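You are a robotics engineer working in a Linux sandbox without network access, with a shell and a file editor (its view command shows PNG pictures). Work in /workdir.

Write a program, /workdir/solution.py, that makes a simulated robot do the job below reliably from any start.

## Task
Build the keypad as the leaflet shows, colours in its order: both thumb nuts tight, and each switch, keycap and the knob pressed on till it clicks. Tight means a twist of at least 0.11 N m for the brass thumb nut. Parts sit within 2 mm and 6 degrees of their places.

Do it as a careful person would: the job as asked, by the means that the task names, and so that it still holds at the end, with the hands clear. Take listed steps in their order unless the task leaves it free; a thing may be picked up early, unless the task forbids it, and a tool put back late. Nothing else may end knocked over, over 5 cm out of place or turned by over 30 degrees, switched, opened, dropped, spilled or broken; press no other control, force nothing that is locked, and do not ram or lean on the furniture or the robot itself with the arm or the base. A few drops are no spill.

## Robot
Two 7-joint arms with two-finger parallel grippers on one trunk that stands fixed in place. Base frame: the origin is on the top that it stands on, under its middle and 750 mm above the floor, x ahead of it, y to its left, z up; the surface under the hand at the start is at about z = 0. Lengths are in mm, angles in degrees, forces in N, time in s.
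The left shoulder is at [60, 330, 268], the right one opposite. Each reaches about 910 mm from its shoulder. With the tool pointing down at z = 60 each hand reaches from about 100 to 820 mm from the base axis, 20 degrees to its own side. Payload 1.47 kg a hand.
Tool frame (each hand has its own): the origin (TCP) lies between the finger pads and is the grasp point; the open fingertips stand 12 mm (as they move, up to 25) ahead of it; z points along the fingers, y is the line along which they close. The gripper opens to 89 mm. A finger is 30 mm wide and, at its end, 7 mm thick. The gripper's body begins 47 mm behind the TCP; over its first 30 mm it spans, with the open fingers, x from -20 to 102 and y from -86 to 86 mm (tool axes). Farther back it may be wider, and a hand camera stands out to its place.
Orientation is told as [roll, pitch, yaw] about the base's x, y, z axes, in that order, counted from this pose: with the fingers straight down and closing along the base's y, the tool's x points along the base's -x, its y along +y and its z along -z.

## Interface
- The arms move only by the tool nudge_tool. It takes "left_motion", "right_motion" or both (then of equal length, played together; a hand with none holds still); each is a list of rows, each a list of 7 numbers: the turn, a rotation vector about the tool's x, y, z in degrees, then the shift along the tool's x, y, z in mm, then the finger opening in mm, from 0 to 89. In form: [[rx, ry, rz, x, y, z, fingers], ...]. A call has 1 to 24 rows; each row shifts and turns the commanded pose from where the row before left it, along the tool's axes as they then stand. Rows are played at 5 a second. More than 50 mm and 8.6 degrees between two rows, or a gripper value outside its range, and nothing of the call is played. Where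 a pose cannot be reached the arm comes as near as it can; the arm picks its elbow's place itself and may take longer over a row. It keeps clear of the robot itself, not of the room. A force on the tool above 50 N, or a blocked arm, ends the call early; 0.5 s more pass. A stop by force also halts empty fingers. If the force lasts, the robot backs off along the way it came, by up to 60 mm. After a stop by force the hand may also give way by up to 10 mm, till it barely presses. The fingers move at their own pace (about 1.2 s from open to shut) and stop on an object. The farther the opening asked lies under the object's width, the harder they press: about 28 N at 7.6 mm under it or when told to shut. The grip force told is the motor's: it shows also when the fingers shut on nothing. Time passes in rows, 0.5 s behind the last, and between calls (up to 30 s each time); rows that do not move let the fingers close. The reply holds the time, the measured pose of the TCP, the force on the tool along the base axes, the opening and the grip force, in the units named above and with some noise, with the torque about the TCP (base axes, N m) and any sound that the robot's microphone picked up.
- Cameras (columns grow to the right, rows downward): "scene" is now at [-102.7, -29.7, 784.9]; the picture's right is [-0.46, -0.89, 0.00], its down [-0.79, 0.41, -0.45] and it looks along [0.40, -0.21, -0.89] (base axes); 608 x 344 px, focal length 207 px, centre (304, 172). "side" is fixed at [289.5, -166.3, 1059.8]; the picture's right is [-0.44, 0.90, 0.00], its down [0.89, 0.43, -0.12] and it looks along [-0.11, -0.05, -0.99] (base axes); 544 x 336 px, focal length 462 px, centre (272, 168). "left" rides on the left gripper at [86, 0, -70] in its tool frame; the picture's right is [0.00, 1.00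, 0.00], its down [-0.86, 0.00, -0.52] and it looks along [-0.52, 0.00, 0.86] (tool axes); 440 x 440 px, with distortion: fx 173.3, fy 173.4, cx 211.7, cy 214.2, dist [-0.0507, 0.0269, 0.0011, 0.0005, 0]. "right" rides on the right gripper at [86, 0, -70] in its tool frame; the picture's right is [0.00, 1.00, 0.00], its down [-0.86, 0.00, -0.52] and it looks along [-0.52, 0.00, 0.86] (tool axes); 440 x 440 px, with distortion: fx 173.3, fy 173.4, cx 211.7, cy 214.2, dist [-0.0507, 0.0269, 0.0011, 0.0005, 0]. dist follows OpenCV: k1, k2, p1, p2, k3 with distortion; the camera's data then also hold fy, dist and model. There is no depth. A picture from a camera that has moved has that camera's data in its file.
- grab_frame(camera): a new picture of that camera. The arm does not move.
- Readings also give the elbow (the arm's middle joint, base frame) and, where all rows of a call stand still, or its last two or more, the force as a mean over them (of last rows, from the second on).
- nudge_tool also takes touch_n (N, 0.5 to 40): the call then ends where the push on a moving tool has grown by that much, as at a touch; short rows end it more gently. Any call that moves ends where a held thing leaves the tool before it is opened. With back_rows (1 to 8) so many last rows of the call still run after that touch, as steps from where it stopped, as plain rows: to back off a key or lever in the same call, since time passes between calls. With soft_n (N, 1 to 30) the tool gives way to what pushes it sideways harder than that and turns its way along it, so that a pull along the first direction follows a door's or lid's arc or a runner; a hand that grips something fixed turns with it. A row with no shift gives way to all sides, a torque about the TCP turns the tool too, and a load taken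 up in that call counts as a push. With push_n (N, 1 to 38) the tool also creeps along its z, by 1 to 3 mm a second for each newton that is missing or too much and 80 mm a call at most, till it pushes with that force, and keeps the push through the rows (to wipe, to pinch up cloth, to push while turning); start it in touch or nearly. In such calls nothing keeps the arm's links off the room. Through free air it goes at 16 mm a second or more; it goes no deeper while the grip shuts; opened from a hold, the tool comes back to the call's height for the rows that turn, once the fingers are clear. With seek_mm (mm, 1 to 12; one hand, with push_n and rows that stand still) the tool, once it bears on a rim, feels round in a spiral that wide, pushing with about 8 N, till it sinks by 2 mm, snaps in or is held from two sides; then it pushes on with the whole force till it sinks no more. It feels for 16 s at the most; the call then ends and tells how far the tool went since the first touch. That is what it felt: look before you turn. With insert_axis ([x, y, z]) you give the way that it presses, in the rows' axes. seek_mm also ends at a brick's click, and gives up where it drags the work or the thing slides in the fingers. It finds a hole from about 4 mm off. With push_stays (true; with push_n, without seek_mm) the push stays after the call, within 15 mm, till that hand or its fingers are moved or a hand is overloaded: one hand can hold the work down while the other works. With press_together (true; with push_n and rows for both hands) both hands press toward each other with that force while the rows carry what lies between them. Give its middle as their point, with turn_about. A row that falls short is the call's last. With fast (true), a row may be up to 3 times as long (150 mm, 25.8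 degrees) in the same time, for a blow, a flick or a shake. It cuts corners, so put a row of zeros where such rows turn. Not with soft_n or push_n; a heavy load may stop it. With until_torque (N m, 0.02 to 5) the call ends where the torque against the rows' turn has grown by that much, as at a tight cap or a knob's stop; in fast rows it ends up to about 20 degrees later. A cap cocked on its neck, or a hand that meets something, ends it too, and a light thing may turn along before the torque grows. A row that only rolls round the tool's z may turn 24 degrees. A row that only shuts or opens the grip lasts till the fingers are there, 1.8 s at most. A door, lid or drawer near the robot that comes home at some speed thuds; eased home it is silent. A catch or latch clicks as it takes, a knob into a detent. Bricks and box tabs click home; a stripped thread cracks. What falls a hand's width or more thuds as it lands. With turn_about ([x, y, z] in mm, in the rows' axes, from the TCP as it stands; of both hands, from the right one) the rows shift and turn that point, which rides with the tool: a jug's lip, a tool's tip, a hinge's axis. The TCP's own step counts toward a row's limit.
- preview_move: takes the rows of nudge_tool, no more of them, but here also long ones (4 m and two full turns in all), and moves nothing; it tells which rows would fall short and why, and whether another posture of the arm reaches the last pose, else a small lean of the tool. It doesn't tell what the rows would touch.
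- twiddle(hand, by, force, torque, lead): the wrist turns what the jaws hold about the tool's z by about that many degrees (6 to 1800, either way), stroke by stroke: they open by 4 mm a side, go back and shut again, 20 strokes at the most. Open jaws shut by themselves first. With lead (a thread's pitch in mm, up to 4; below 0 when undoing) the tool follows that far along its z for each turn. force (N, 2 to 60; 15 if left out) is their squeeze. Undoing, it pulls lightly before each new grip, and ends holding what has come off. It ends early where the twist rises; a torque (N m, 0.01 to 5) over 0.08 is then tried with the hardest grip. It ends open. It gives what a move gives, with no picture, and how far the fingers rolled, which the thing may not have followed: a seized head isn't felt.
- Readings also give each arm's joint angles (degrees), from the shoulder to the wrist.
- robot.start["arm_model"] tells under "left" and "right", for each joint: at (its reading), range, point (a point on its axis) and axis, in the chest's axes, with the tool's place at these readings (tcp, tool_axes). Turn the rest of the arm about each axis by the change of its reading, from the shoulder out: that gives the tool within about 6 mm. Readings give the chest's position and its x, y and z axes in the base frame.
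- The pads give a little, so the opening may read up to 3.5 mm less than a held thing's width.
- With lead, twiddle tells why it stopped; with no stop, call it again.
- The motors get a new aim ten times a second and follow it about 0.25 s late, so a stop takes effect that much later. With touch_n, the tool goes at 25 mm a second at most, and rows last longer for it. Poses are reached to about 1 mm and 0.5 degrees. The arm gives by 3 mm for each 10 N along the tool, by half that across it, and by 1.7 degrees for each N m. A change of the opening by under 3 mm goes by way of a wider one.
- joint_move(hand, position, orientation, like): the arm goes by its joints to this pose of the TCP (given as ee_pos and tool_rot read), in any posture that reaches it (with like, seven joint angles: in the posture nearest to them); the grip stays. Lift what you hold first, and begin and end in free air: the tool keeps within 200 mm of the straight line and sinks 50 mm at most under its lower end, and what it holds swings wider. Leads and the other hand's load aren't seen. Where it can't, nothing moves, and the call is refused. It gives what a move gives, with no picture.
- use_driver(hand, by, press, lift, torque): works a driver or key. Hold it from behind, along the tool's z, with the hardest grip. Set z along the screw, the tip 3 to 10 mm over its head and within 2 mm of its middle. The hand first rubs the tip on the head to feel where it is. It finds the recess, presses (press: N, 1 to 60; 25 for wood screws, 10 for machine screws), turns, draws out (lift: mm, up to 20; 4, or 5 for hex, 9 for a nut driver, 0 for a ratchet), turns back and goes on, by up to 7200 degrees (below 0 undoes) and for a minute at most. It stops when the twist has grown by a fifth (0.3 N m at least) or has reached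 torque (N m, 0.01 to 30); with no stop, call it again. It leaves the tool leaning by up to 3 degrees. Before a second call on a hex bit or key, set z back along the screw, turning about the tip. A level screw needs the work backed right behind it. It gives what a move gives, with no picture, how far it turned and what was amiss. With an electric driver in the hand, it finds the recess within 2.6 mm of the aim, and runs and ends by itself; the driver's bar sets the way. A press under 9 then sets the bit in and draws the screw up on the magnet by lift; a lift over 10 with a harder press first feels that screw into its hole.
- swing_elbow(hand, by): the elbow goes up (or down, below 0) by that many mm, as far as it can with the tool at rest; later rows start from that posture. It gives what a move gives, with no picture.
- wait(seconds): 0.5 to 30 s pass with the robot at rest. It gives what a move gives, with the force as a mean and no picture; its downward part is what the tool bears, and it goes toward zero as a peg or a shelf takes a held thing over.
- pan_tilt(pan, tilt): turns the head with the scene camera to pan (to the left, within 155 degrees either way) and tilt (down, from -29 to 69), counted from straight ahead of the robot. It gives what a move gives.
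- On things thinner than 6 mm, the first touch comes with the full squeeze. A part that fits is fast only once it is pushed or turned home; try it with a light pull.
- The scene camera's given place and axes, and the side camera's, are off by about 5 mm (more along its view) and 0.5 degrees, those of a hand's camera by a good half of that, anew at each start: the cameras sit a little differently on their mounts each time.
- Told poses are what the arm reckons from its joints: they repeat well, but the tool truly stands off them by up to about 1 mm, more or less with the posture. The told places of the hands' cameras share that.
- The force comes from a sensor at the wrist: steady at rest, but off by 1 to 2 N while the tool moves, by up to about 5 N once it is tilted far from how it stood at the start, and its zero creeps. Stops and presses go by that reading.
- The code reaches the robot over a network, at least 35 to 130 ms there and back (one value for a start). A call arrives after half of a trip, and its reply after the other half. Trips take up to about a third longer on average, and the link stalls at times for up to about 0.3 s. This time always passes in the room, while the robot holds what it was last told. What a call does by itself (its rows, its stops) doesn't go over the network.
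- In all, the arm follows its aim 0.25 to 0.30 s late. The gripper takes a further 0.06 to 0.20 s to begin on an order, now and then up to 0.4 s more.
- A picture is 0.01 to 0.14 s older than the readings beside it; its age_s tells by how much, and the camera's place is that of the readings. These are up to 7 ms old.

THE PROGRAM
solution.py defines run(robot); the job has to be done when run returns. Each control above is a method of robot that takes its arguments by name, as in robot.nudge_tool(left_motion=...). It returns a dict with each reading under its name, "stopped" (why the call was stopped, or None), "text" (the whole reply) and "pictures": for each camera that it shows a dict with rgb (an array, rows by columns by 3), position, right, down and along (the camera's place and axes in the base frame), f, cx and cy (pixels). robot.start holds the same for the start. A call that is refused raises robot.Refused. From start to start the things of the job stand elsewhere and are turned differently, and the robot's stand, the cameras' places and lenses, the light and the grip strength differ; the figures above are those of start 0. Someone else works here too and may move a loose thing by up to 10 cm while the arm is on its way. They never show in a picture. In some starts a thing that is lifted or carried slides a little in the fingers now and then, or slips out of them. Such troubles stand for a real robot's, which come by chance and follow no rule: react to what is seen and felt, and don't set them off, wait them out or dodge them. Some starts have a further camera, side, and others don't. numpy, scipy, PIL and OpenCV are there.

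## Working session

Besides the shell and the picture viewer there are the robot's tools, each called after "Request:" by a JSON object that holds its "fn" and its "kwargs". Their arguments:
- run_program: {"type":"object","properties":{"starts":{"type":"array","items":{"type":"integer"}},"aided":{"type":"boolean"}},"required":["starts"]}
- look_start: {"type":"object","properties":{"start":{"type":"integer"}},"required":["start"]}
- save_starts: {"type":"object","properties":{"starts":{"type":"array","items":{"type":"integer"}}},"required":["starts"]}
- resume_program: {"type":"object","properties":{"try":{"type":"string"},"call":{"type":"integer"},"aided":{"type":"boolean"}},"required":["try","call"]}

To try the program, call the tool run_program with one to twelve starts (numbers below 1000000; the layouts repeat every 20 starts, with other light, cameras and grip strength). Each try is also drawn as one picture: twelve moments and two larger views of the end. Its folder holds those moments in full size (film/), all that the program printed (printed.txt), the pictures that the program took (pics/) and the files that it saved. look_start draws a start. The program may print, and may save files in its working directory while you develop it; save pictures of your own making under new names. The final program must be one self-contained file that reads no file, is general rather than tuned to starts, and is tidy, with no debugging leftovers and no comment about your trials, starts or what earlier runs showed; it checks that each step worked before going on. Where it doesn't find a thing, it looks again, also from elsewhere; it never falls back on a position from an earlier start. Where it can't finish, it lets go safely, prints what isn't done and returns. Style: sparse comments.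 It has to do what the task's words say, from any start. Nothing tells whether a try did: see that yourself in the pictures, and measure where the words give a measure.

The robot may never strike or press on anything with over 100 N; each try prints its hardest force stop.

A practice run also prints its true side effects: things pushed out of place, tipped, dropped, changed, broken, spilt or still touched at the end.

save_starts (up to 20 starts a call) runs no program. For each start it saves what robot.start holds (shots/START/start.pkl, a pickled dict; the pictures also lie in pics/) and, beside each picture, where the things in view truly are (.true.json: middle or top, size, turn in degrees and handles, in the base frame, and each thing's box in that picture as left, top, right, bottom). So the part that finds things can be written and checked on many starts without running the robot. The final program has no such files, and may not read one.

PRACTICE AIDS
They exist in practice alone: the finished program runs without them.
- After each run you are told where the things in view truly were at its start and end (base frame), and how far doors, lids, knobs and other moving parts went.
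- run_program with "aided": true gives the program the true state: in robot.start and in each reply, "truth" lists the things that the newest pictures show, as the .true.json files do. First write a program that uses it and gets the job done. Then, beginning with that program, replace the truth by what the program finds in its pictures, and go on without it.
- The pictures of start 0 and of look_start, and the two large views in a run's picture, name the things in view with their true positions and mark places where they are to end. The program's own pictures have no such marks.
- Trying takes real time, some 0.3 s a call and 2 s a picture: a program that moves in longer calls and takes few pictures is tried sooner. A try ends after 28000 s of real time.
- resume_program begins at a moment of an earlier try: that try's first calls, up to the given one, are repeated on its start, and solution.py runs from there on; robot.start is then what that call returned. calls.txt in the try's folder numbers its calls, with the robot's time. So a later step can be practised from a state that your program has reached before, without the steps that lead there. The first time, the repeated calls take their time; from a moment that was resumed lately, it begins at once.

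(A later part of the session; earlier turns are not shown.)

```bash
cd /workdir && cat src/e_job.py
```

```text
# ---------------------------------------------------------------- gripping

BOARD_TOP, PLATE_TOP, STUD_TOP = 25.6, 30.6, 40.
# Width in the fingers, fingertips above its foot, its foot when home, and the top of what it goes on.
Fit = namedtuple('Fit', 'width rise home entry')
FITS = {'switch': Fit(13.5, 7.5, 25.7, PLATE_TOP), 'keycap': Fit(17.6, 4, 37, 41),
        'nut': Fit(15.5, 4, 35.5, STUD_TOP), 'knob': Fit(20.8, 6, 31.6, 45)}
FINGER = np.array([[x * half, y, z] for x in np.linspace(-1, 1, 7)
                   for half, y, z in ((13, 0, 0), (13, 7, 0), (16, 0, -4), (16, 8, -4), (16, 11, -12), (16, 17, -30))])
# The point lies between the fingertips. A grip that is not direct only serves to set the part down better.
Grip = namedtuple('Grip', 'cost point rot width span opening direct leeway', defaults=[4.5])
TIGHT = .11


def lies_home(body, base, top):
    misses = [body.at(x, 0, 0) - at_height(base.at(x, 0, 0), top) for x in (-STUD, STUD)]
    return body.match > .33 and np.all(np.abs(misses) < [2.5, 2.5, 5])


def unrolled(body, by):
    """A long part's axes, with its roll lessened by up to that angle; the fingers will take up the rest."""
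    roll = np.degrees(np.arctan2(body.rot[2, 1], body.rot[2, 2]))
    return body.rot @ turn([-np.clip(roll, -by, by), 0, 0])


def board_grips(board):
    """The thin board is taken by its encoder."""
    return [Grip(cost + 4 * by, board.at(ENCODER, 0, 1.2), unrolled(board, by) @ upright(yaw), 12, 12.5, 26, True)
            for (yaw, cost), by in product(((0, 0), (180, 60), (90, 90), (-90, 90)), (5, 10, 15))]


def plate_grips(plate):
    """The plate is best taken with most of it under the camera."""
    return [Grip(.5 * abs(x - 10) + 80 * (x < 0) + 60 - opening, plate.pos + rot @ [-x, 0, 6.5], rot, WIDTH, WIDTH, opening, True)
            for rot in (unrolled(plate, 4) @ upright(yaw) for yaw in (0, 180))
            for x, opening in product((0, -20, 20, -45, 45, -70, 70), (60, 52))]


def upright_grips(part, detour):
    """Keys are held square and off centre, so that the fingers will stay clear of the key that was set before."""
    shape, fit, grips = part.shape, FITS[part.shape.kind], []
    foot = part.at(0, 0, fit.rise - shape.height / 2)
    for angle, offset, gap in product(range(0, 360, 15), (0, 6, -6, 9, -9), (11, 6)):
        rot = upright(part.yaw + angle)
        span = shape.width * (1 if shape.round else abs(spin(angle)[0]).sum())
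        direct = offset == 0 if shape.round else offset != 0 and angle % 90 == 0
        cost = 2 * abs(offset) + 3 * (offset < 0) + 2 * (11 - gap) + (0 if direct else detour + 2 * (span - shape.width))
        grips.append(Grip(cost, foot + offset * rot[:, 0], rot, fit.width, span, span + gap, direct))
    return grips


def lean_of(axis):
    """Pitch of the tool that would stand this axis, given in the tool's axes, upright."""
    return np.degrees(np.arctan2(axis[0], -axis[2]))


def rough_grips(part):
    """Wide grips from any side, only to get a part to a free place."""
    width, grips = part.shape.width, []
    for yaw, pitch, offset, gap in product(range(0, 360, 30), (0, 9, -9, 22, -22, 38), (0, 4, -4, 8, -8, 12, -12), (20, 13)):
        rot = upright(yaw) @ turn([0, pitch, 0])
        grips.append(Grip(2 * abs(offset) + abs(pitch) + 20 - gap, part.pos + rot @ [offset, 0, 3], rot, 11, width + 9, width + gap, False, 7))
    return grips


def tipped_grips(part):
    """Grips across the part's axis, to stand it up."""
    axis, width, grips = part.rot[:, 2], part.shape.width, []
    sides = [side for side in part.rot.T[:2] if abs(side[2]) < .6]
    if part.shape.round:
        sides = [spin(yaw)[:, 1] for yaw in ([heading(axis)] if part.tilt < 165 else range(0, 180, 30))]
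    for side, sign, pitch, offset, gap in product(sides, (1, -1), (0, -12, 12, -21, 21), (0, -6, 6), (12, 7)):
        down = side * side[2] - UP
        down /= norm(down)
        rot = np.column_stack([np.cross(sign * side, down), sign * side, down]) @ turn([0, pitch, 0])
        lean = lean_of(axis @ rot)
        cost = 2 * abs(lean - np.clip(lean, -20, 60)) + .3 * abs(pitch) + .3 * abs(lean) + 2 * abs(offset) + 2 * (12 - gap)
        grips.append(Grip(cost, part.pos + rot @ [offset, 0, 3], rot, width, width + gap - 4, width + gap, False))
    return grips


class Job:
    def __init__(self, robot):
        self.robot = robot
        self.hand = Hand(robot, 'right')
        self.bench = Bench(robot, self.hand)
        self.held = self.source = self.board = self.shelf = None
        self.bumps, self.mishaps = [], Counter()
        self.lost = self.overturned = False

    def plan(self, body, grips, goal):
        """The best grip that is clear of obstacles and lets the arm reach the goal: (grip, body in the tool), posture."""
        options = []
        for grip in grips:
            rot, local = grip.rot, FINGER + [0, grip.opening / 2, 0]
            sweep = grip.point + np.vstack([local * [1, share, 1] for share in (1, -1, .5, -.5, 0)]) @ rot.T
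            fingers, lack = sweep[:2 * len(local)], max(0, np.max(self.bench.height_at(sweep) + 1.2 - sweep[:, 2]))
            if lack < grip.leeway:
                pos = grip.point + (lack / rot[2, 2] - tip_ahead(grip.width)) * rot[:, 2]
                held = body.within(Body(pos, rot))
                clutter = self.bench.clutter_at(fingers[fingers[:, 2] < 24 - lack])
                bumps = sum(norm(pos - place) < 8 and abs(rot[:, 1] @ way) > .93 for place, way in self.bumps)
                cost = grip.cost + 10 * lack + 300 * clutter.max(initial=0) + 8 * clutter.sum() + 100 * bumps
                poses = [(pos, rot), (pos - 45 * rot[:, 2], rot), *(goal(held) if grip.direct else [])]
                options.append((cost, poses, grip.opening, (grip, held)))
        return self.hand.choose(options)

    def take(self, body, plan, stayed, outline):
        """Go over the grip, make sure that the thing still lies there, and lift it."""
        hand = self.hand
        (grip, held), flipped = plan
        pos, rot = held.tool_for(body.pos, body.rot)
        if not 0 <= hand.opening - grip.opening < 2:
            hand.grip(grip.opening)
        hand.travel(pos - 45 * rot[:, 2], rot, flipped)
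        if not stayed(self.bench.snap()):
            raise Trouble('it has moved')
        pos, rot = held.tool_for(body.pos, body.rot)
        hand.line(pos - 20 * rot[:, 2], rot, step=14)
        if not hand.line(pos, rot, step=5, touch_n=4) and norm(hand.pos - pos) > 2:
            self.bumps.append((pos, rot[:, 1]))
            if not hand.stopped:
                hand.refused.append((pos, rot))
            hand.line(hand.aim - 30 * rot[:, 2])
            raise Trouble('the fingers did not get down to it')
        held.pos += (pos - hand.pos) @ rot * [1, 0, 1]
        hand.grip(0)
        if not grip.width - 2.5 < hand.width < grip.span + 2:
            self.bumps.append((pos, rot[:, 1]))
            hand.grip(grip.opening)
            raise Trouble('the fingers did not get it')
        side = held.rot[:, abs(held.rot[1]).argmax()]
        held.rot = turn(np.degrees(np.cross(side, [0, side[1], 0]))) @ held.rot
        self.held, self.source = held, body
        hand.carry(held.pos + outline @ held.rot.T)
        self.bench.forget(body)
        hand.rise(max(TRAVEL_Z, hand.pos[2] + 50))

    def part_with(self):
        self.held = None
        self.hand.carry(None)

    def release(self, gap=9):
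        self.part_with()
        self.hand.grip(self.hand.width + gap)

    def in_hand(self, edges=None, tint=None):
        return Body(self.hand.pos + self.hand.rot @ self.held.pos, self.hand.rot @ self.held.rot, edges, tint)

    def free_pose(self):
        """Tool pose that stands the held small part on a free place, as upright as the arm allows."""
        hand, held, options = self.hand, self.held, []
        lean, fingers = lean_of(held.rot[:, 2]), FINGER + [0, 0, tip_ahead(hand.width)]
        for (cost, place), yaw, share in product(self.bench.free_places(hand.pos), range(0, 360, 30), (1, .8, 0)):
            rot = upright(yaw) @ turn([0, share * np.clip(lean, -20, 60), 0])
            lowest = min((fingers @ rot[2]).min(), rot[2] @ held.pos - self.source.shape.depth(rot @ held.rot))
            pos = at_height(place - rot @ held.pos, MAT_Z + .5 - lowest)
            body = hand.hull(pos, rot)[0]
            if np.min(body[:, 2] - self.bench.height_at(body)) > 12:
                options.append((cost + 4 * (1 - share) * abs(lean), [(pos, rot), (pos + 55 * UP, rot)], None, (pos, rot)))
        return hand.choose(options)[0]

    def set_down(self):
        """Put a long part back where it lay, a small one on a free place."""
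        hand = self.hand
        pos, rot = self.free_pose() if isinstance(self.source, Part) else self.held.tool_for(self.shelf.pos, self.shelf.rot)
        hand.travel(pos + 55 * UP, rot)
        hand.line(pos + 12 * UP, rot, step=5, touch_n=7)
        hand.line(pos, rot, step=3, touch_n=3)
        self.note_loose()
        self.release()
        hand.line(hand.aim - 25 * rot[:, 2] + 10 * UP, step=12)
        hand.rise()

    def note_loose(self):
        """Remember where to look first for what is leaving the fingers."""
        if isinstance(self.source, Part):
            self.bench.expect(self.source.shape, self.in_hand().pos)
        else:
            self.bench.high_views = []

    # ------------------------------------------------------------ board and plate

    def lay(self, finder, grips, base, top, thick):
        """Put the board or the plate over the studs, onto the base."""
        hand, bench = self.hand, self.bench
        body, views = bench.locate_long(finder)
        if lies_home(body, base, top):
            return body
        bench.scan(views, body.pos, 130, body)
        fallen = self.shelf and bench.on_case(body)
        shelf = self.shelf = self.shelf if fallen else body

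        def over_studs(held, z, x=0., y=0.):
            return held.tool_for(at_height(base.at(x, y, 0), z), spin(base.yaw))

        if fallen:
            plan = self.plan(body, grips(body), lambda held: [held.tool_for(shelf.pos + z * UP, shelf.rot) for z in (0, 55)])
        else:
            plan = self.plan(body, grips(body), lambda held: [over_studs(held, z) for z in (top, 65)])
            bench.sight(base, *over_studs(plan[0][1], 60), plan[1])
        self.take(body, plan, lambda view: bench.refit(body, views, view), box_edges(0, 0, LENGTH + 4, WIDTH + 4, -thick, 20)[:, :3])
        if fallen:
            raise Trouble('it lay askew on the case and is taken off again')
        while hand.room(hand.pos, hand.rot) < 5 and hand.pos[2] < 200:
            hand.rise(hand.pos[2] + 40)
        hand.travel(*over_studs(self.held, 65))
        carried = self.in_hand(body.edges, body.tint)
        fit_edges([carried], [bench.snap()], (5, 3, 2, 1.5), .1 * np.r_[1, 1, 1, 1 - abs(base.rot[:2, 0]), 1])
        if carried.match < .5 or abs(carried.pos[2] - 65) > 3:
            raise Trouble('it has slid in the fingers')
        self.held, start = carried.within(hand), STUD_TOP + thick + 3
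        for x, y in sorted(product(.7 * np.arange(-3, 4), .6 * np.arange(-2, 3)), key=lambda shift: np.hypot(shift[0], 1.3 * shift[1])):
            hand.line(*over_studs(self.held, start + 3, x, y), step=8)
            hand.line(*over_studs(self.held, top, x, y), step=2, touch_n=3)
            if self.in_hand().pos[2] < STUD_TOP - 5.5:
                break
        else:
            raise Trouble('it would not go over the studs')
        self.release(12)
        hand.rise()
        body.pos, body.rot = at_height(base.pos, top), base.rot
        if not lies_home(bench.measure([body])[0], base, top):
            bench.high_views = []
            raise Trouble('it does not lie flat on the case')
        return body

    def mount_board(self):
        self.board, self.shelf = self.lay(find_board, board_grips, self.bench.case, BOARD_TOP, BOARD_THICK), None

    def mount_plate(self):
        plate = self.lay(find_plate, plate_grips, self.board, PLATE_TOP, PLATE_THICK)
        self.bench.keypad = Body(at_height(plate.pos, PLATE_TOP), spin(plate.yaw), PLATE_EDGES)

    # ------------------------------------------------------------ the small parts

    def pose_over(self, held, x, foot, shape):
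        """Tool pose that brings a held part over a place of the row, the fingers' overhang toward the knob."""
        keypad = self.bench.keypad
        rot = keypad.rot @ upright(180 * (held.pos[0] < 3))
        return at_height(keypad.at(x, 0, 0), foot + shape.height / 2) - rot @ held.pos, rot

    def clear_keypad(self, shape):
        """If the part that was lost lies on the keypad or close beside it, move it to a free place."""
        bench, place = self.bench, self.bench.stray()
        if place is not None:
            bench.expect(shape, place)
            if bench.keypad.covers(place - 9 * bench.keypad.rot[:, 1], 244, 100) and self.mishaps['cleared'] < 4:
                self.mishaps['cleared'] += 1
                part = Part(shape, place, np.eye(3))
                self.take(part, self.plan(part, rough_grips(part), None), lambda view: True, shape.points[::8])
                self.set_down()
        self.lost = False

    def plan_part(self, part, x, detours):
        """How to take a small part: to its place, else to stand it up, else just to get it into the open."""
        if part.credit > .3 or detours % 2:
            with suppress(Trouble):
                grips = upright_grips(part, 70 + 60 * detours) if part.tilt < 8 else tipped_grips(part)
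                return self.plan(part, grips, lambda held: [self.pose_over(held, x, 35, part.shape)])
        return self.plan(part, rough_grips(part), None)

    def fetch(self, name, x):
        """Get a part into the fingers; one that lies tipped or hemmed in is first stood on a free place."""
        bench = self.bench
        if self.lost:
            self.clear_keypad(SHAPES[name])
        bench.portray_keypad()
        for detours in range(6):
            part, views = bench.find(name)
            if self.overturned and part.tilt < 8:
                part.rot = part.rot @ turn([180, 0, 0])
            plan = self.plan_part(part, x, detours)
            self.take(part, plan, lambda view: part.credit < .3 or bench.confirm(part, views, view), part.shape.points[::8])
            self.overturned = False
            bench.portrait.hide(part.pos + 14 * Patch.BALL)
            if plan[0][0].direct:
                return
            self.set_down()
        raise Trouble('it would not stand upright')

    def slide_in(self, views):
        """How far from its place between the fingers the held part shows in these pictures."""
        held = self.held
        patches = [Patch(view, view.pos + view.rot @ held.pos, self.bench.mat, 22) for view in views]

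        def cost(shift):
            return sum(Part(self.source.shape, view.pos + view.rot @ (held.pos + [shift, 0, 0]), view.rot @ held.rot).rate([patch]).cost
                       for view, patch in zip(views, patches))

        return min(np.arange(-8, 8.1, .5), key=cost)

    def bring(self, name, x):
        """Fetch a part and hold it over its place, as measured from there."""
        hand, shape = self.hand, SHAPES[name]
        self.fetch(name, x)
        pos, rot = self.pose_over(self.held, x, 62, shape)
        aside, views = pos - 70 * rot[:, 0], []
        front = aside - 60 * self.bench.keypad.rot[:, 1]
        if hand.strain(front, rot, hand.flipped) < 100:
            with suppress(Trouble):
                hand.travel(front, rot)  # it is carried over the open mat, not behind the keypad
        for place in (aside, pos):
            if place is pos or hand.strain(place, rot, hand.flipped) < np.inf:
                hand.travel(place, rot)
                views.append(self.bench.snap())
        if self.mishaps['slid'] < 3 and abs(self.slide_in(views)) > 2.2:
            self.mishaps['slid'] += 1
            raise Trouble('it has slid in the fingers')
        self.bench.track_keypad(views, x if shape.kind in ('switch', 'nut') else None)
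        hand.line(*self.pose_over(self.held, x, FITS[shape.kind].entry + 3, shape), step=7)
        hand.sounds.clear()

    def foot_height(self):
        return self.in_hand().pos[2] - self.source.shape.height / 2

    @property
    def clicked(self):
        return self.hand.sounds.count('snap') > self.hand.sounds.count('pop')

    def insert(self, x, again=False):
        """Lower the held part softly into its place."""
        hand, shape = self.hand, self.source.shape
        home = FITS[shape.kind].home

        def entered():
            return self.clicked or self.foot_height() < home + 3.2

        if shape.kind == 'keycap' and not again:
            # A keycap that latches while it is gripped can lever its switch out, so it is only set on the stem.
            hand.line(at_height(hand.aim, self.pose_over(self.held, x, home + 1, shape)[0][2]), step=1.5, soft_n=2)
            if entered():
                return
        hand.push({'switch': 6, 'knob': 8}.get(shape.kind, 4 + 2 * again), 12)
        for _ in range(2):
            if not entered() and shape.kind != 'keycap':
                hand.push(9, 8, seek_mm=3)
        done = entered()
        hand.push(1, 3)
        if not done:
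            self.mishaps['stuck'] += 1
            self.overturned = shape.round and self.mishaps['stuck'] % 3 == 0
            raise Trouble('it would not go in')

    def press(self, held, x, shape):
        """Press on a part with the shut fingers till it clicks."""
        hand = self.hand
        pos, rot = self.pose_over(held, x, 0, shape)
        hand.grip(0)
        for force in (12, 15):
            if not self.clicked and (force == 12 or not hand.sounds):
                hand.sync()
                hand.line(at_height(pos, FITS[shape.kind].home + shape.height + 4 + tip_ahead(0)), rot, step=8)
                hand.push(4, 5)
                hand.push(force, 6)
                hand.push(1, 4)
                hand.line(hand.aim + 8 * UP)

    def snap_on(self, name, x):
        """Set a switch, a keycap or the knob and press it on. If no click comes, lift it a little and begin again."""
        hand, shape = self.hand, SHAPES[name]
        self.bring(name, x)
        held, outline, fit = self.held, hand.load, FITS[shape.kind]
        for tries in range(4):
            self.insert(x, tries > 0)
            self.release()
            hand.line(hand.aim + (shape.height + 3) * UP, step=10)
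            if not self.clicked:
                self.press(held, x, shape)
            if self.clicked:
                self.bench.tops[x] = fit.home + shape.height
                self.bench.loose.remove(name)
                return hand.rise()
            hand.grip(shape.width + 9)
            hand.sync()
            hand.line(*self.pose_over(held, x, fit.home + .5, shape), step=5, touch_n=4)
            self.held = held
            hand.carry(outline)
            hand.grip(0)
            hand.line(*self.pose_over(held, x, fit.home + 5, shape), step=2)
        raise Trouble('it did not click')

    def tighten(self):
        """Turn the seated nut on in small steps; gives the greatest twist that it took, in N m."""
        hand = self.hand
        hand.grip(26)
        hand.roll_to(min(hand.joints[6], 60))
        hand.stay(2)
        idle, twist = hand.twist, 0
        hand.grip(0)
        for _ in range(10):
            hand.roll_to(hand.joints[6] + 8)
            twist = max(twist, round(abs(hand.twist - idle), 3))
            if twist > .15:
                break
        return twist

    def screw_on(self, x):
        """Run a thumb nut down its stud in long strokes of the wrist, then tighten it."""
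        hand, shape = self.hand, SHAPES['brass nut']
        self.bring(shape.name, x)
        self.insert(x)
        if self.foot_height() < PLATE_TOP + 2.2:
            self.overturned = True
            raise Trouble('it is upside down')
        held, outline = self.held, hand.load
        self.part_with()
        lowest, twists = self.pose_over(held, x, PLATE_TOP, shape)[0][2], [0]
        for _ in range(14):
            turned = hand.roll_to(168, until_torque=.08)
            if 'torque' in hand.stopped:
                twists.append(self.tighten())
                if max(twists) > TIGHT + .025 or max(twists) >= TIGHT and len(twists) > 4:
                    break
            hand.grip(26)
            hand.line(at_height(hand.aim, max(lowest, hand.aim[2] - turned / 360)))
            hand.roll_to(-168)
            hand.grip(0)
        if max(twists) < TIGHT and hand.line(hand.aim + 12 * UP, step=2, touch_n=4):
            self.held = held
            hand.carry(outline)
            raise Trouble('it did not take the thread')
        hand.grip(26)
        hand.rise()
        if max(twists) < TIGHT:
            raise Stuck('it does not get tight')
        self.bench.loose.remove(shape.name)

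    # ------------------------------------------------------------ the whole job

    def recover(self):
        """Lift the hand and put down what it holds."""
        hand = self.hand
        hand.sync()
        if self.held:
            hand.firm = False
            hand.grip(0)
            if hand.width < 1:
                self.note_loose()
                self.part_with()
                self.lost = isinstance(self.source, Part)
        hand.rise()
        if self.held:
            self.set_down()

    def attempt(self, title, step, *arguments):
        self.mishaps.clear()
        self.hand.refused.clear()
        for _ in range(12):
            try:
                self.recover()
                return step(*arguments)
            except (Trouble, Slipped, self.robot.Refused) as error:
                print(f'{title}: {error}')
        raise Stuck('it went wrong too often')

    def build(self):
        """Take the leaflet's steps in their order; gives those that are not done."""
        steps = [('the circuit board', self.mount_board), ('the plate', self.mount_plate),
                 ('the first thumb nut', self.screw_on, -STUD), ('the second thumb nut', self.screw_on, STUD)]
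        keys = [('the switches, the keycaps and the knob',)]
        try:
            Hand(self.robot, 'left').park()
            self.attempt('finding the case', self.bench.explore)
            order = self.attempt('reading the leaflet', self.bench.read_leaflet)
            parts = [(f'{colour} {kind}', x) for kind in ('switch', 'keycap') for colour, x in zip(order, HOLES)]
            steps, keys = steps + [(f'the {name}', self.snap_on, name, x) for name, x in (*parts, ('black knob', ENCODER))], []
            while steps:
                self.attempt(*steps[0])
                del steps[0]
        except Stuck as error:
            print(f'Giving up: {error}')
        return [step[0] for step in steps + keys]

    def withdraw(self):
        for _ in range(3):
            with suppress(Trouble, self.robot.Refused):
                self.recover()
                return self.hand.rise(200)
        if self.held:
            self.hand.line(at_height(self.hand.aim, tip_ahead(0) + 3), step=4, touch_n=3)
            self.release()
            self.hand.rise(200)
```

```bash
cd /workdir && cat src/d_bench.py src/f_run.py
```

```text
# ---------------------------------------------------------------- the work place

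class Bench:
    """What is known of the work place, and the ways to look at it."""

    def __init__(self, robot, hand):
        self.robot, self.hand = robot, hand
        self.correction = np.zeros(6)
        self.ground = table(11, 1.)
        self.clutter = np.zeros(self.ground.shape[:2], np.float32)
        self.parts, self.high_views, self.handled, self.loose = [], [], set(), [*SHAPES, 'brass nut']
        self.mat = self.case = self.keypad = self.white = self.portrait = None
        self.tops = {-STUD: 42, STUD: 42, ENCODER: 46}

    def snap(self):
        hand = self.hand
        picture = self.robot.grab_frame(camera=hand.side)['pictures'][hand.side]
        return View(picture, hand.pos, hand.rot, hand.width, self.correction)

    def look(self, point, z=TRAVEL_Z, back=View.MOUNT[0], yaw=None):
        """Picture of a point with the TCP about that far past it; by default from straight above."""
        hand, options = self.hand, []
        for angle, past in product(range(0, 360, 30), (0, 25, 55, 86, 110, 125)):
            rot = upright(angle)
            pos = at_height(point, z) - past * rot[:, 0]
            if z < TRAVEL_Z:
                known = past < 30 or floor_at(self.mat, pos, -10)
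                pos[2] = max(z, self.height_at(np.vstack([ring(pos, 12), ring(pos, 30), ring(pos, 50)])).max() + 34, 0 if known else 80)
            poses = [(at_height(pos, max(pos[2], TRAVEL_Z)), rot), (pos, rot)]
            cost = .5 * abs(past - back) + pos[2] - z + (0 if yaw is None else abs(wrap(angle - yaw)))
            options.append((cost, poses[:1 + (z < TRAVEL_Z)], None, poses))
        for _ in range(3):
            (above, (pos, rot)), flipped = hand.choose(options)
            with suppress(Trouble):
                hand.travel(*above, flipped)
                if pos[2] < TRAVEL_Z:
                    hand.line(pos, step=12)
                view = self.snap()
                hand.rise()
                return view
        raise Trouble('the camera cannot get there')

    def survey(self, points, z):
        """Pictures that show all the points well, as far as the arm can get to them."""
        views = []
        for point in points:
            if not any(view.sharpness(point) > .65 * view.sharpness(at_height(view.eye, point[2]))
                       and view.sees(view.project(ring(point, 20))).all() for view in views):
                with suppress(Trouble):
                    views.append(self.look(point, z))
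        return views

    def overview(self, x=230.):
        self.high_views = self.survey([np.array([x, y, 0]) for y in range(-620, 141, 40)], 260)

    def explore(self):
        """Find the case and the mat, and calibrate the camera's mount on the case."""
        for x in (230., 300., 170.):
            self.overview(x)
            self.case, case_score = find_case(self.high_views)
            self.mat, mat_score = find_mat(self.high_views, self.case)
            if case_score > .08 and mat_score > .1:
                break
        else:
            raise Trouble('the case is not to be seen')
        fit_edges([self.case, self.mat], self.high_views, (4, 2))
        self.hand.wall = page_points(self.mat, -130, 0)
        views = self.high_views + [self.look(self.case.pos, 105, 0, self.case.yaw + angle) for angle in (180, 270, 0, 60)]
        fit_edges([self.case], views, (8, 5, 3, 2, 1.5), LEVEL, FREE)
        fit_edges([self.mat], views, (3, 2))
        greys = mosaic(views, grid(self.mat.at(-320, -80, 0), *self.mat.rot.T[:2], (640, 160), 4))
        self.white = np.median(greys, (0, 1)) / np.median(greys, (0, 1)).mean()

    def read_leaflet(self):
        """The colours of the keys, from the leaflet's view of the keypad from above."""
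        slope, along = self.mat.rot @ [0, .5, .866], self.mat.rot[:, 0]
        page = grid(page_points(self.mat, -120, 0), slope, along, (110, 460), 1.)
        frame = [(0, y, 98, 3, weight) for offset, weight in ((7.5, -1), (12.5, 2), (17, -1)) for y in (-offset, offset)]
        frame += [(x, 0, 3, 24, weight) for offset, weight in ((49.5, 1), (54, -1)) for x in (-offset, offset)]
        for x, z in ((200, 100), (170, 130), (60, 100), (-80, 100)):
            view = self.look(self.mat.at(x, 68, 0), z, 0, self.mat.yaw + 180)
            score, centre, _ = locate(-blueness(mosaic([view], page) / self.white), page, frame, (90,))
            keys = [mosaic([view], grid(centre + .46 * x * along - 3 * (slope + along), slope, along, (6.5, 6.5), .5)) for x in HOLES]
            paper = np.median(mosaic([view], grid(centre - 25 * along + 17 * slope, slope, along, (6, 50))), (0, 1)) + 1
            tints = [chroma(key.mean((0, 1)) / paper) for key in keys]
            fits = [{'white': -norm(tint), **{name: tint @ spin(hue)[:2, 0] for name, hue in HUES.items()}} for tint in tints]
            order = max(permutations(COLOURS), key=lambda order: sum(fit[name] for fit, name in zip(fits, order)))
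            if score > .4 and all(fit[name] > (-.15 if name == 'white' else .8 * norm(tint)) for fit, name, tint in zip(fits, order, tints)):
                return order
        raise Trouble('the leaflet could not be read')

    def measure(self, guesses):
        """Look closely at a long part; gives the guess that fits it best, and the pictures."""
        first = guesses[0]
        views = [self.look(first.pos)]
        for side in (-1, 1):
            with suppress(Trouble):
                views.append(self.look(first.at(80 * side, 40 * side, 0)))
        for body in guesses:
            if self.case.covers(body.pos, 60, 30):
                body.plain_reach = 0  # on the case only its colour tells the board's rim from the case's
            fit_edges([body], views, (12, 8, 5, 3, 2, 1.5), FREE)
        return max(guesses, key=lambda body: body.match), views

    def locate_long(self, finder):
        """Find the board or the plate from above and measure it from close by."""
        for attempt in range(4):
            if attempt or not self.high_views:
                self.overview((230., 230., 160., 290.)[attempt])
            guesses = finder(self.high_views)
            for body in guesses:
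                fit_edges([body], self.high_views, (6, 4, 2), FREE * .3)
            body, views = self.measure(guesses)
            if body.match > .45:
                return body, views
        raise Trouble('it is not to be seen')

    def refit(self, body, views, view):
        """Add a new picture to a long part's fit; tells whether it still lay where it was."""
        probe = Body(body.pos, body.rot, body.edges, body.tint)
        fit_edges([probe], [view], (5, 3, 2))
        if probe.match < .4 or max(norm(probe.at(x, 0, 0) - body.at(x, 0, 0)) for x in (-STUD, STUD)) > 2.5:
            self.high_views = []
            return False
        fit_edges([body], views + [view], (2, 1.5), FREE)
        return True

    def sight(self, body, pos, rot, flipped):
        """Measure a level body in the posture of the coming step, since the arm's errors differ with the posture."""
        views = []
        for shift in (-70, 0, -140):
            with suppress(Trouble):
                self.hand.travel(pos + shift * rot[:, 0], rot, flipped)
                views.append(self.snap())
        if views:
            body.rot = spin(body.yaw)
            fit_edges([body], views, (6, 4, 2, 1.5), UPRIGHT)

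    def on_case(self, body):
        return self.case.covers(body.pos + body.edges[:, :3] @ body.rot.T, LENGTH + 4, WIDTH + 4).any()

    def track_keypad(self, views, first_free):
        """Measure the keypad by the plate's rim and the holes that are still free."""
        keypad = self.keypad
        rim = (abs(PLATE_EDGES[:, 1]) > 10) | (abs(PLATE_EDGES[:, 0]) > 90)
        keypad.edges = PLATE_EDGES[rim | (PLATE_EDGES[:, 0] > (np.inf if first_free is None else first_free - 9))]
        fit_edges([keypad], views, (4, 2, 1.5), LEVEL * .04)
        self.case.pos, self.case.rot = at_height(keypad.pos, SLAB_Z), keypad.rot

    def portray_keypad(self):
        self.portrait = self.look(self.keypad.pos, 130, 70, self.keypad.yaw + 90)

    def stray(self):
        """Where something has come to lie on the keypad or near it since its portrait; None if nothing has."""
        hand, pose = self.hand, (self.portrait.pos, self.portrait.rot)
        hand.travel(*pose, hand.choose([(0, [pose], None, None)])[1])
        points = grid(self.keypad.at(-130, -46, 0), *self.keypad.rot.T[:2], (260, 104))
        old, new = (mosaic([view], points) for view in (self.portrait, self.snap()))
        change = np.maximum(new - cv2.dilate(old, kernel(3)), 0) + np.minimum(new - cv2.erode(old, kernel(3)), 0)
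        change = norm(change - .5 * change.mean(-1, keepdims=True)) / ((old + new).mean(-1) / 2 + 30)
        known = cv2.erode(np.uint8((old.sum(-1) > 0) & (new.sum(-1) > 0)), kernel(5))
        energy = cv2.GaussianBlur(np.minimum(change, .3) * known, (0, 0), 5)
        peak = np.unravel_index(energy.argmax(), energy.shape)
        ray = points[peak] + np.linspace(.2, -.2, 80)[:, None] * (self.portrait.eye - points[peak])
        place = ray[np.argmax(ray[:, 2] < self.height_at(ray) + 7)]
        return at_height(place, max(place[2], 12)) if energy[peak] > .1 else None

    def height_at(self, points):
        case = self.case
        layers = [floor_at(self.mat, points, 2), 13 * case.covers(points, 226, 66), (31 if self.keypad else 26) * case.covers(points, 217, 48)]
        return np.max(layers + [top * case.covers(points - x * case.rot[:, 0], 19, 19) for x, top in self.tops.items()], 0)

    def clutter_at(self, points, image=None):
        cells = np.clip(np.int32(points - self.ground[0, 0] + .5)[..., :2], 0, np.array(self.clutter.shape) - 1)
        return (self.clutter if image is None else image)[cells[..., 0], cells[..., 1]]

    def scan(self, views, centre, reach, ignored=None):
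        """Renew the map of obstacles around a point; gives the spots that may be small parts, and how much each stands out."""
        row, column = np.int32(centre - self.ground[0, 0])[:2]
        window = np.s_[max(0, row - reach - 40):max(1, row + reach + 40), max(0, column - reach - 40):max(1, column + reach + 40)]
        points = self.ground[window]
        image = mosaic(views, points)
        known = cv2.erode(np.uint8(image.sum(-1) > 0), np.ones((5, 5))) > 0
        known &= ~self.case.covers(points, 226, 66) & (points[..., 0] < self.hand.wall[0] + 2)
        known &= (norm(points[..., :2] - self.hand.chain.shoulder[:2]) > 70) & (norm(points[..., :2]) > 54)
        if ignored:
            known &= ~ignored.covers(points, LENGTH + 12, WIDTH + 12)
        bulk = bulk_map(image, known, floor_at(self.mat, points) > 0, abs(points[:, 0, 0] - self.hand.wall[0] + 7) < 11)
        fresh = known & (norm((points - centre)[..., :2]) < reach)
        self.clutter[window][fresh] = bulk[fresh]
        energy = cv2.GaussianBlur(bulk, (0, 0), 5.5)
        peaks = fresh & (energy == cv2.dilate(energy, np.ones((19, 19)))) & (energy > .08)
        return [(spot, peak - np.percentile(self.clutter_at(ring(spot, 17)), 75)) for spot, peak in zip(points[peaks], energy[peaks])]

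    def search(self, centre, reach, margin, z=120):
        """List the small parts around a point, up to a margin beside the mat."""
        def wanted(points):
            return (norm((points - centre)[..., :2]) < reach) & self.mat.covers(points, *np.add(MAT_SIZE, 2 * margin))

        points = self.ground[60:280:40, ::40].copy()
        points[1::2] = points[1::2, ::-1]
        views = self.survey([point for row in points[[4, 1, 2, 3, 0, 5]] for point in row[wanted(row)]], z)
        self.parts = [part for part in self.parts if not wanted(part.pos)]
        for spot, contrast in self.scan(views, centre, reach):
            part = wanted(spot) and recognise(views, spot, self.mat, self.white, False, self.loose)
            if part:
                part.contrast, part.pos = contrast, part.pos if part.credit > .35 else spot
                self.parts.append(part)

    def inspect(self, guess, least):
        """Look closely at a listed place and correct the list; gives the part there and its pictures."""
        self.parts.remove(guess)
        views = [self.look(guess.pos)]
        spots = [spot for spot, contrast in self.scan(views, guess.pos, 50) if norm((spot - guess.pos)[:2]) < 16 and contrast > .03]
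        spot = min(spots, key=lambda spot: norm(spot - guess.pos), default=guess.pos)
        part = recognise(views, spot, self.mat, self.white, False, self.loose)
        if part and spots and (may_lean(part, self.mat) or part.shape.kind == 'nut' and part.shape in self.handled):
            yaw = heading(views[0].rot[:, 1]) - 90
            self.hand.grip(42)
            views = [self.look(spot, 56, back, None if turned is None else yaw + turned) for back, turned in ((86, None), (25, 90), (10, 200))]
            part = recognise(views, spot, self.mat, self.white, True, self.loose)
        if not part or part.credit < least:
            return None, views
        part.visits = guess.visits + 1
        self.parts = [other for other in self.parts if norm(other.pos - part.pos) > 10] + [part]
        return part, views

    def confirm(self, part, views, view):
        """Add a new picture to a small part's fit; tells whether it still lay where it was."""
        before, patch = part.pos, Patch(view, part.pos, self.mat)
        patches = patches_at(views, part.pos, self.mat, 2) + [patch]
        part.fit(patches, FREE if part.tilt > 1 else UPRIGHT)
        floor = min((0, MAT_Z), key=lambda z: abs(part.pos[2] - part.shape.height / 2 - z))
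        if part.tilt < 1 and abs(part.pos[2] - part.shape.height / 2 - floor) < 2.5:
            part.pos = at_height(part.pos, floor + part.shape.height / 2)
            part.fit(patches, LEVEL)
        alone = Part(part.shape, part.pos, part.rot).fit([patch], LEVEL)
        return alone.match > .12 and norm(alone.pos - part.pos) < 1.5 and norm((part.pos - before)[:2]) < 3

    def paint(self, point, radius, value):
        row, column = np.int32(point - self.ground[0, 0])[:2].tolist()
        cv2.circle(self.clutter, (column, row), radius, value, -1)

    def forget(self, body):
        """Strike what has been lifted from the list and the map."""
        if isinstance(body, Part):
            self.parts = [part for part in self.parts if part is not body]
            self.paint(body.pos, 15, 0)

    def expect(self, shape, pos):
        part = Part(shape, at_height(pos, 11), np.eye(3))
        part.match = part.edge = 1
        self.parts = [other for other in self.parts if other.shape is not shape or other.match < 1] + [part]
        self.handled.add(shape)
        self.paint(pos, 10, .3)

    def find(self, name):
        """Inspect the likeliest places for a part, and search anew, ever wider, while it is at none of them."""
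        shape, lost = SHAPES[name], []

        def promise(part):
            if part.shape is shape and part.credit > least:
                return 1 + part.credit - .1 * part.visits
            if part.visits or part.shape is BLOCK:
                return 0
            alike = {part.shape.colour, shape.colour}
            if part.credit > SURE:
                return .06 * (len(alike) == 1)
            if len(alike) == 1 and shape.colour in HUES:
                return .1 + max(part.contrast, 0)
            return max(part.contrast, part.credit / 3) * (len(alike) == 1 or alike in ({'white', 'black'}, {'yellow', 'brass'}) or least < .25)

        if not self.parts:
            self.search(self.mat.pos, 600, 40)
        for least, z in ((.35, 120), (.3, 90), (.2, 140), (.2, None)):
            while max(map(promise, self.parts), default=0) > .05:
                guess = max(self.parts, key=promise)
                vivid = shape.colour in HUES and (shape in self.handled or least < .35) and floor_at(self.mat, guess.pos, 15)
                part, views = self.inspect(guess, .08 if vivid else least)
                if part and part.shape is shape:
                    return part, views
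                if guess.shape is shape and guess.credit > .45 and not lost:
                    lost.append(guess)
                    self.search(guess.pos, 130, 130)
            if z:
                self.search(self.mat.pos, 600, 130, z)
        raise Stuck(f'the {name} is not to be seen')

    def free_places(self, near):
        """Clear places on the mat, the nearest first."""
        crowd = cv2.dilate(self.clutter, kernel(57))
        points = self.ground[::20, ::20].reshape(-1, 3)
        points = points[(floor_at(self.mat, points, -22) > 0) & ~self.case.covers(points, 290, 130)]
        costs = 400 * np.maximum(.07, self.clutter_at(points, crowd)) + .05 * norm(points - near)
        return [(costs[i], at_height(points[i], MAT_Z)) for i in np.argsort(costs)[:24]]


def run(robot):
    job = Job(robot)
    undone = job.build()
    job.withdraw()
    print('Not done: ' + ', '.join(undone) if undone else 'The keypad is built.')
```

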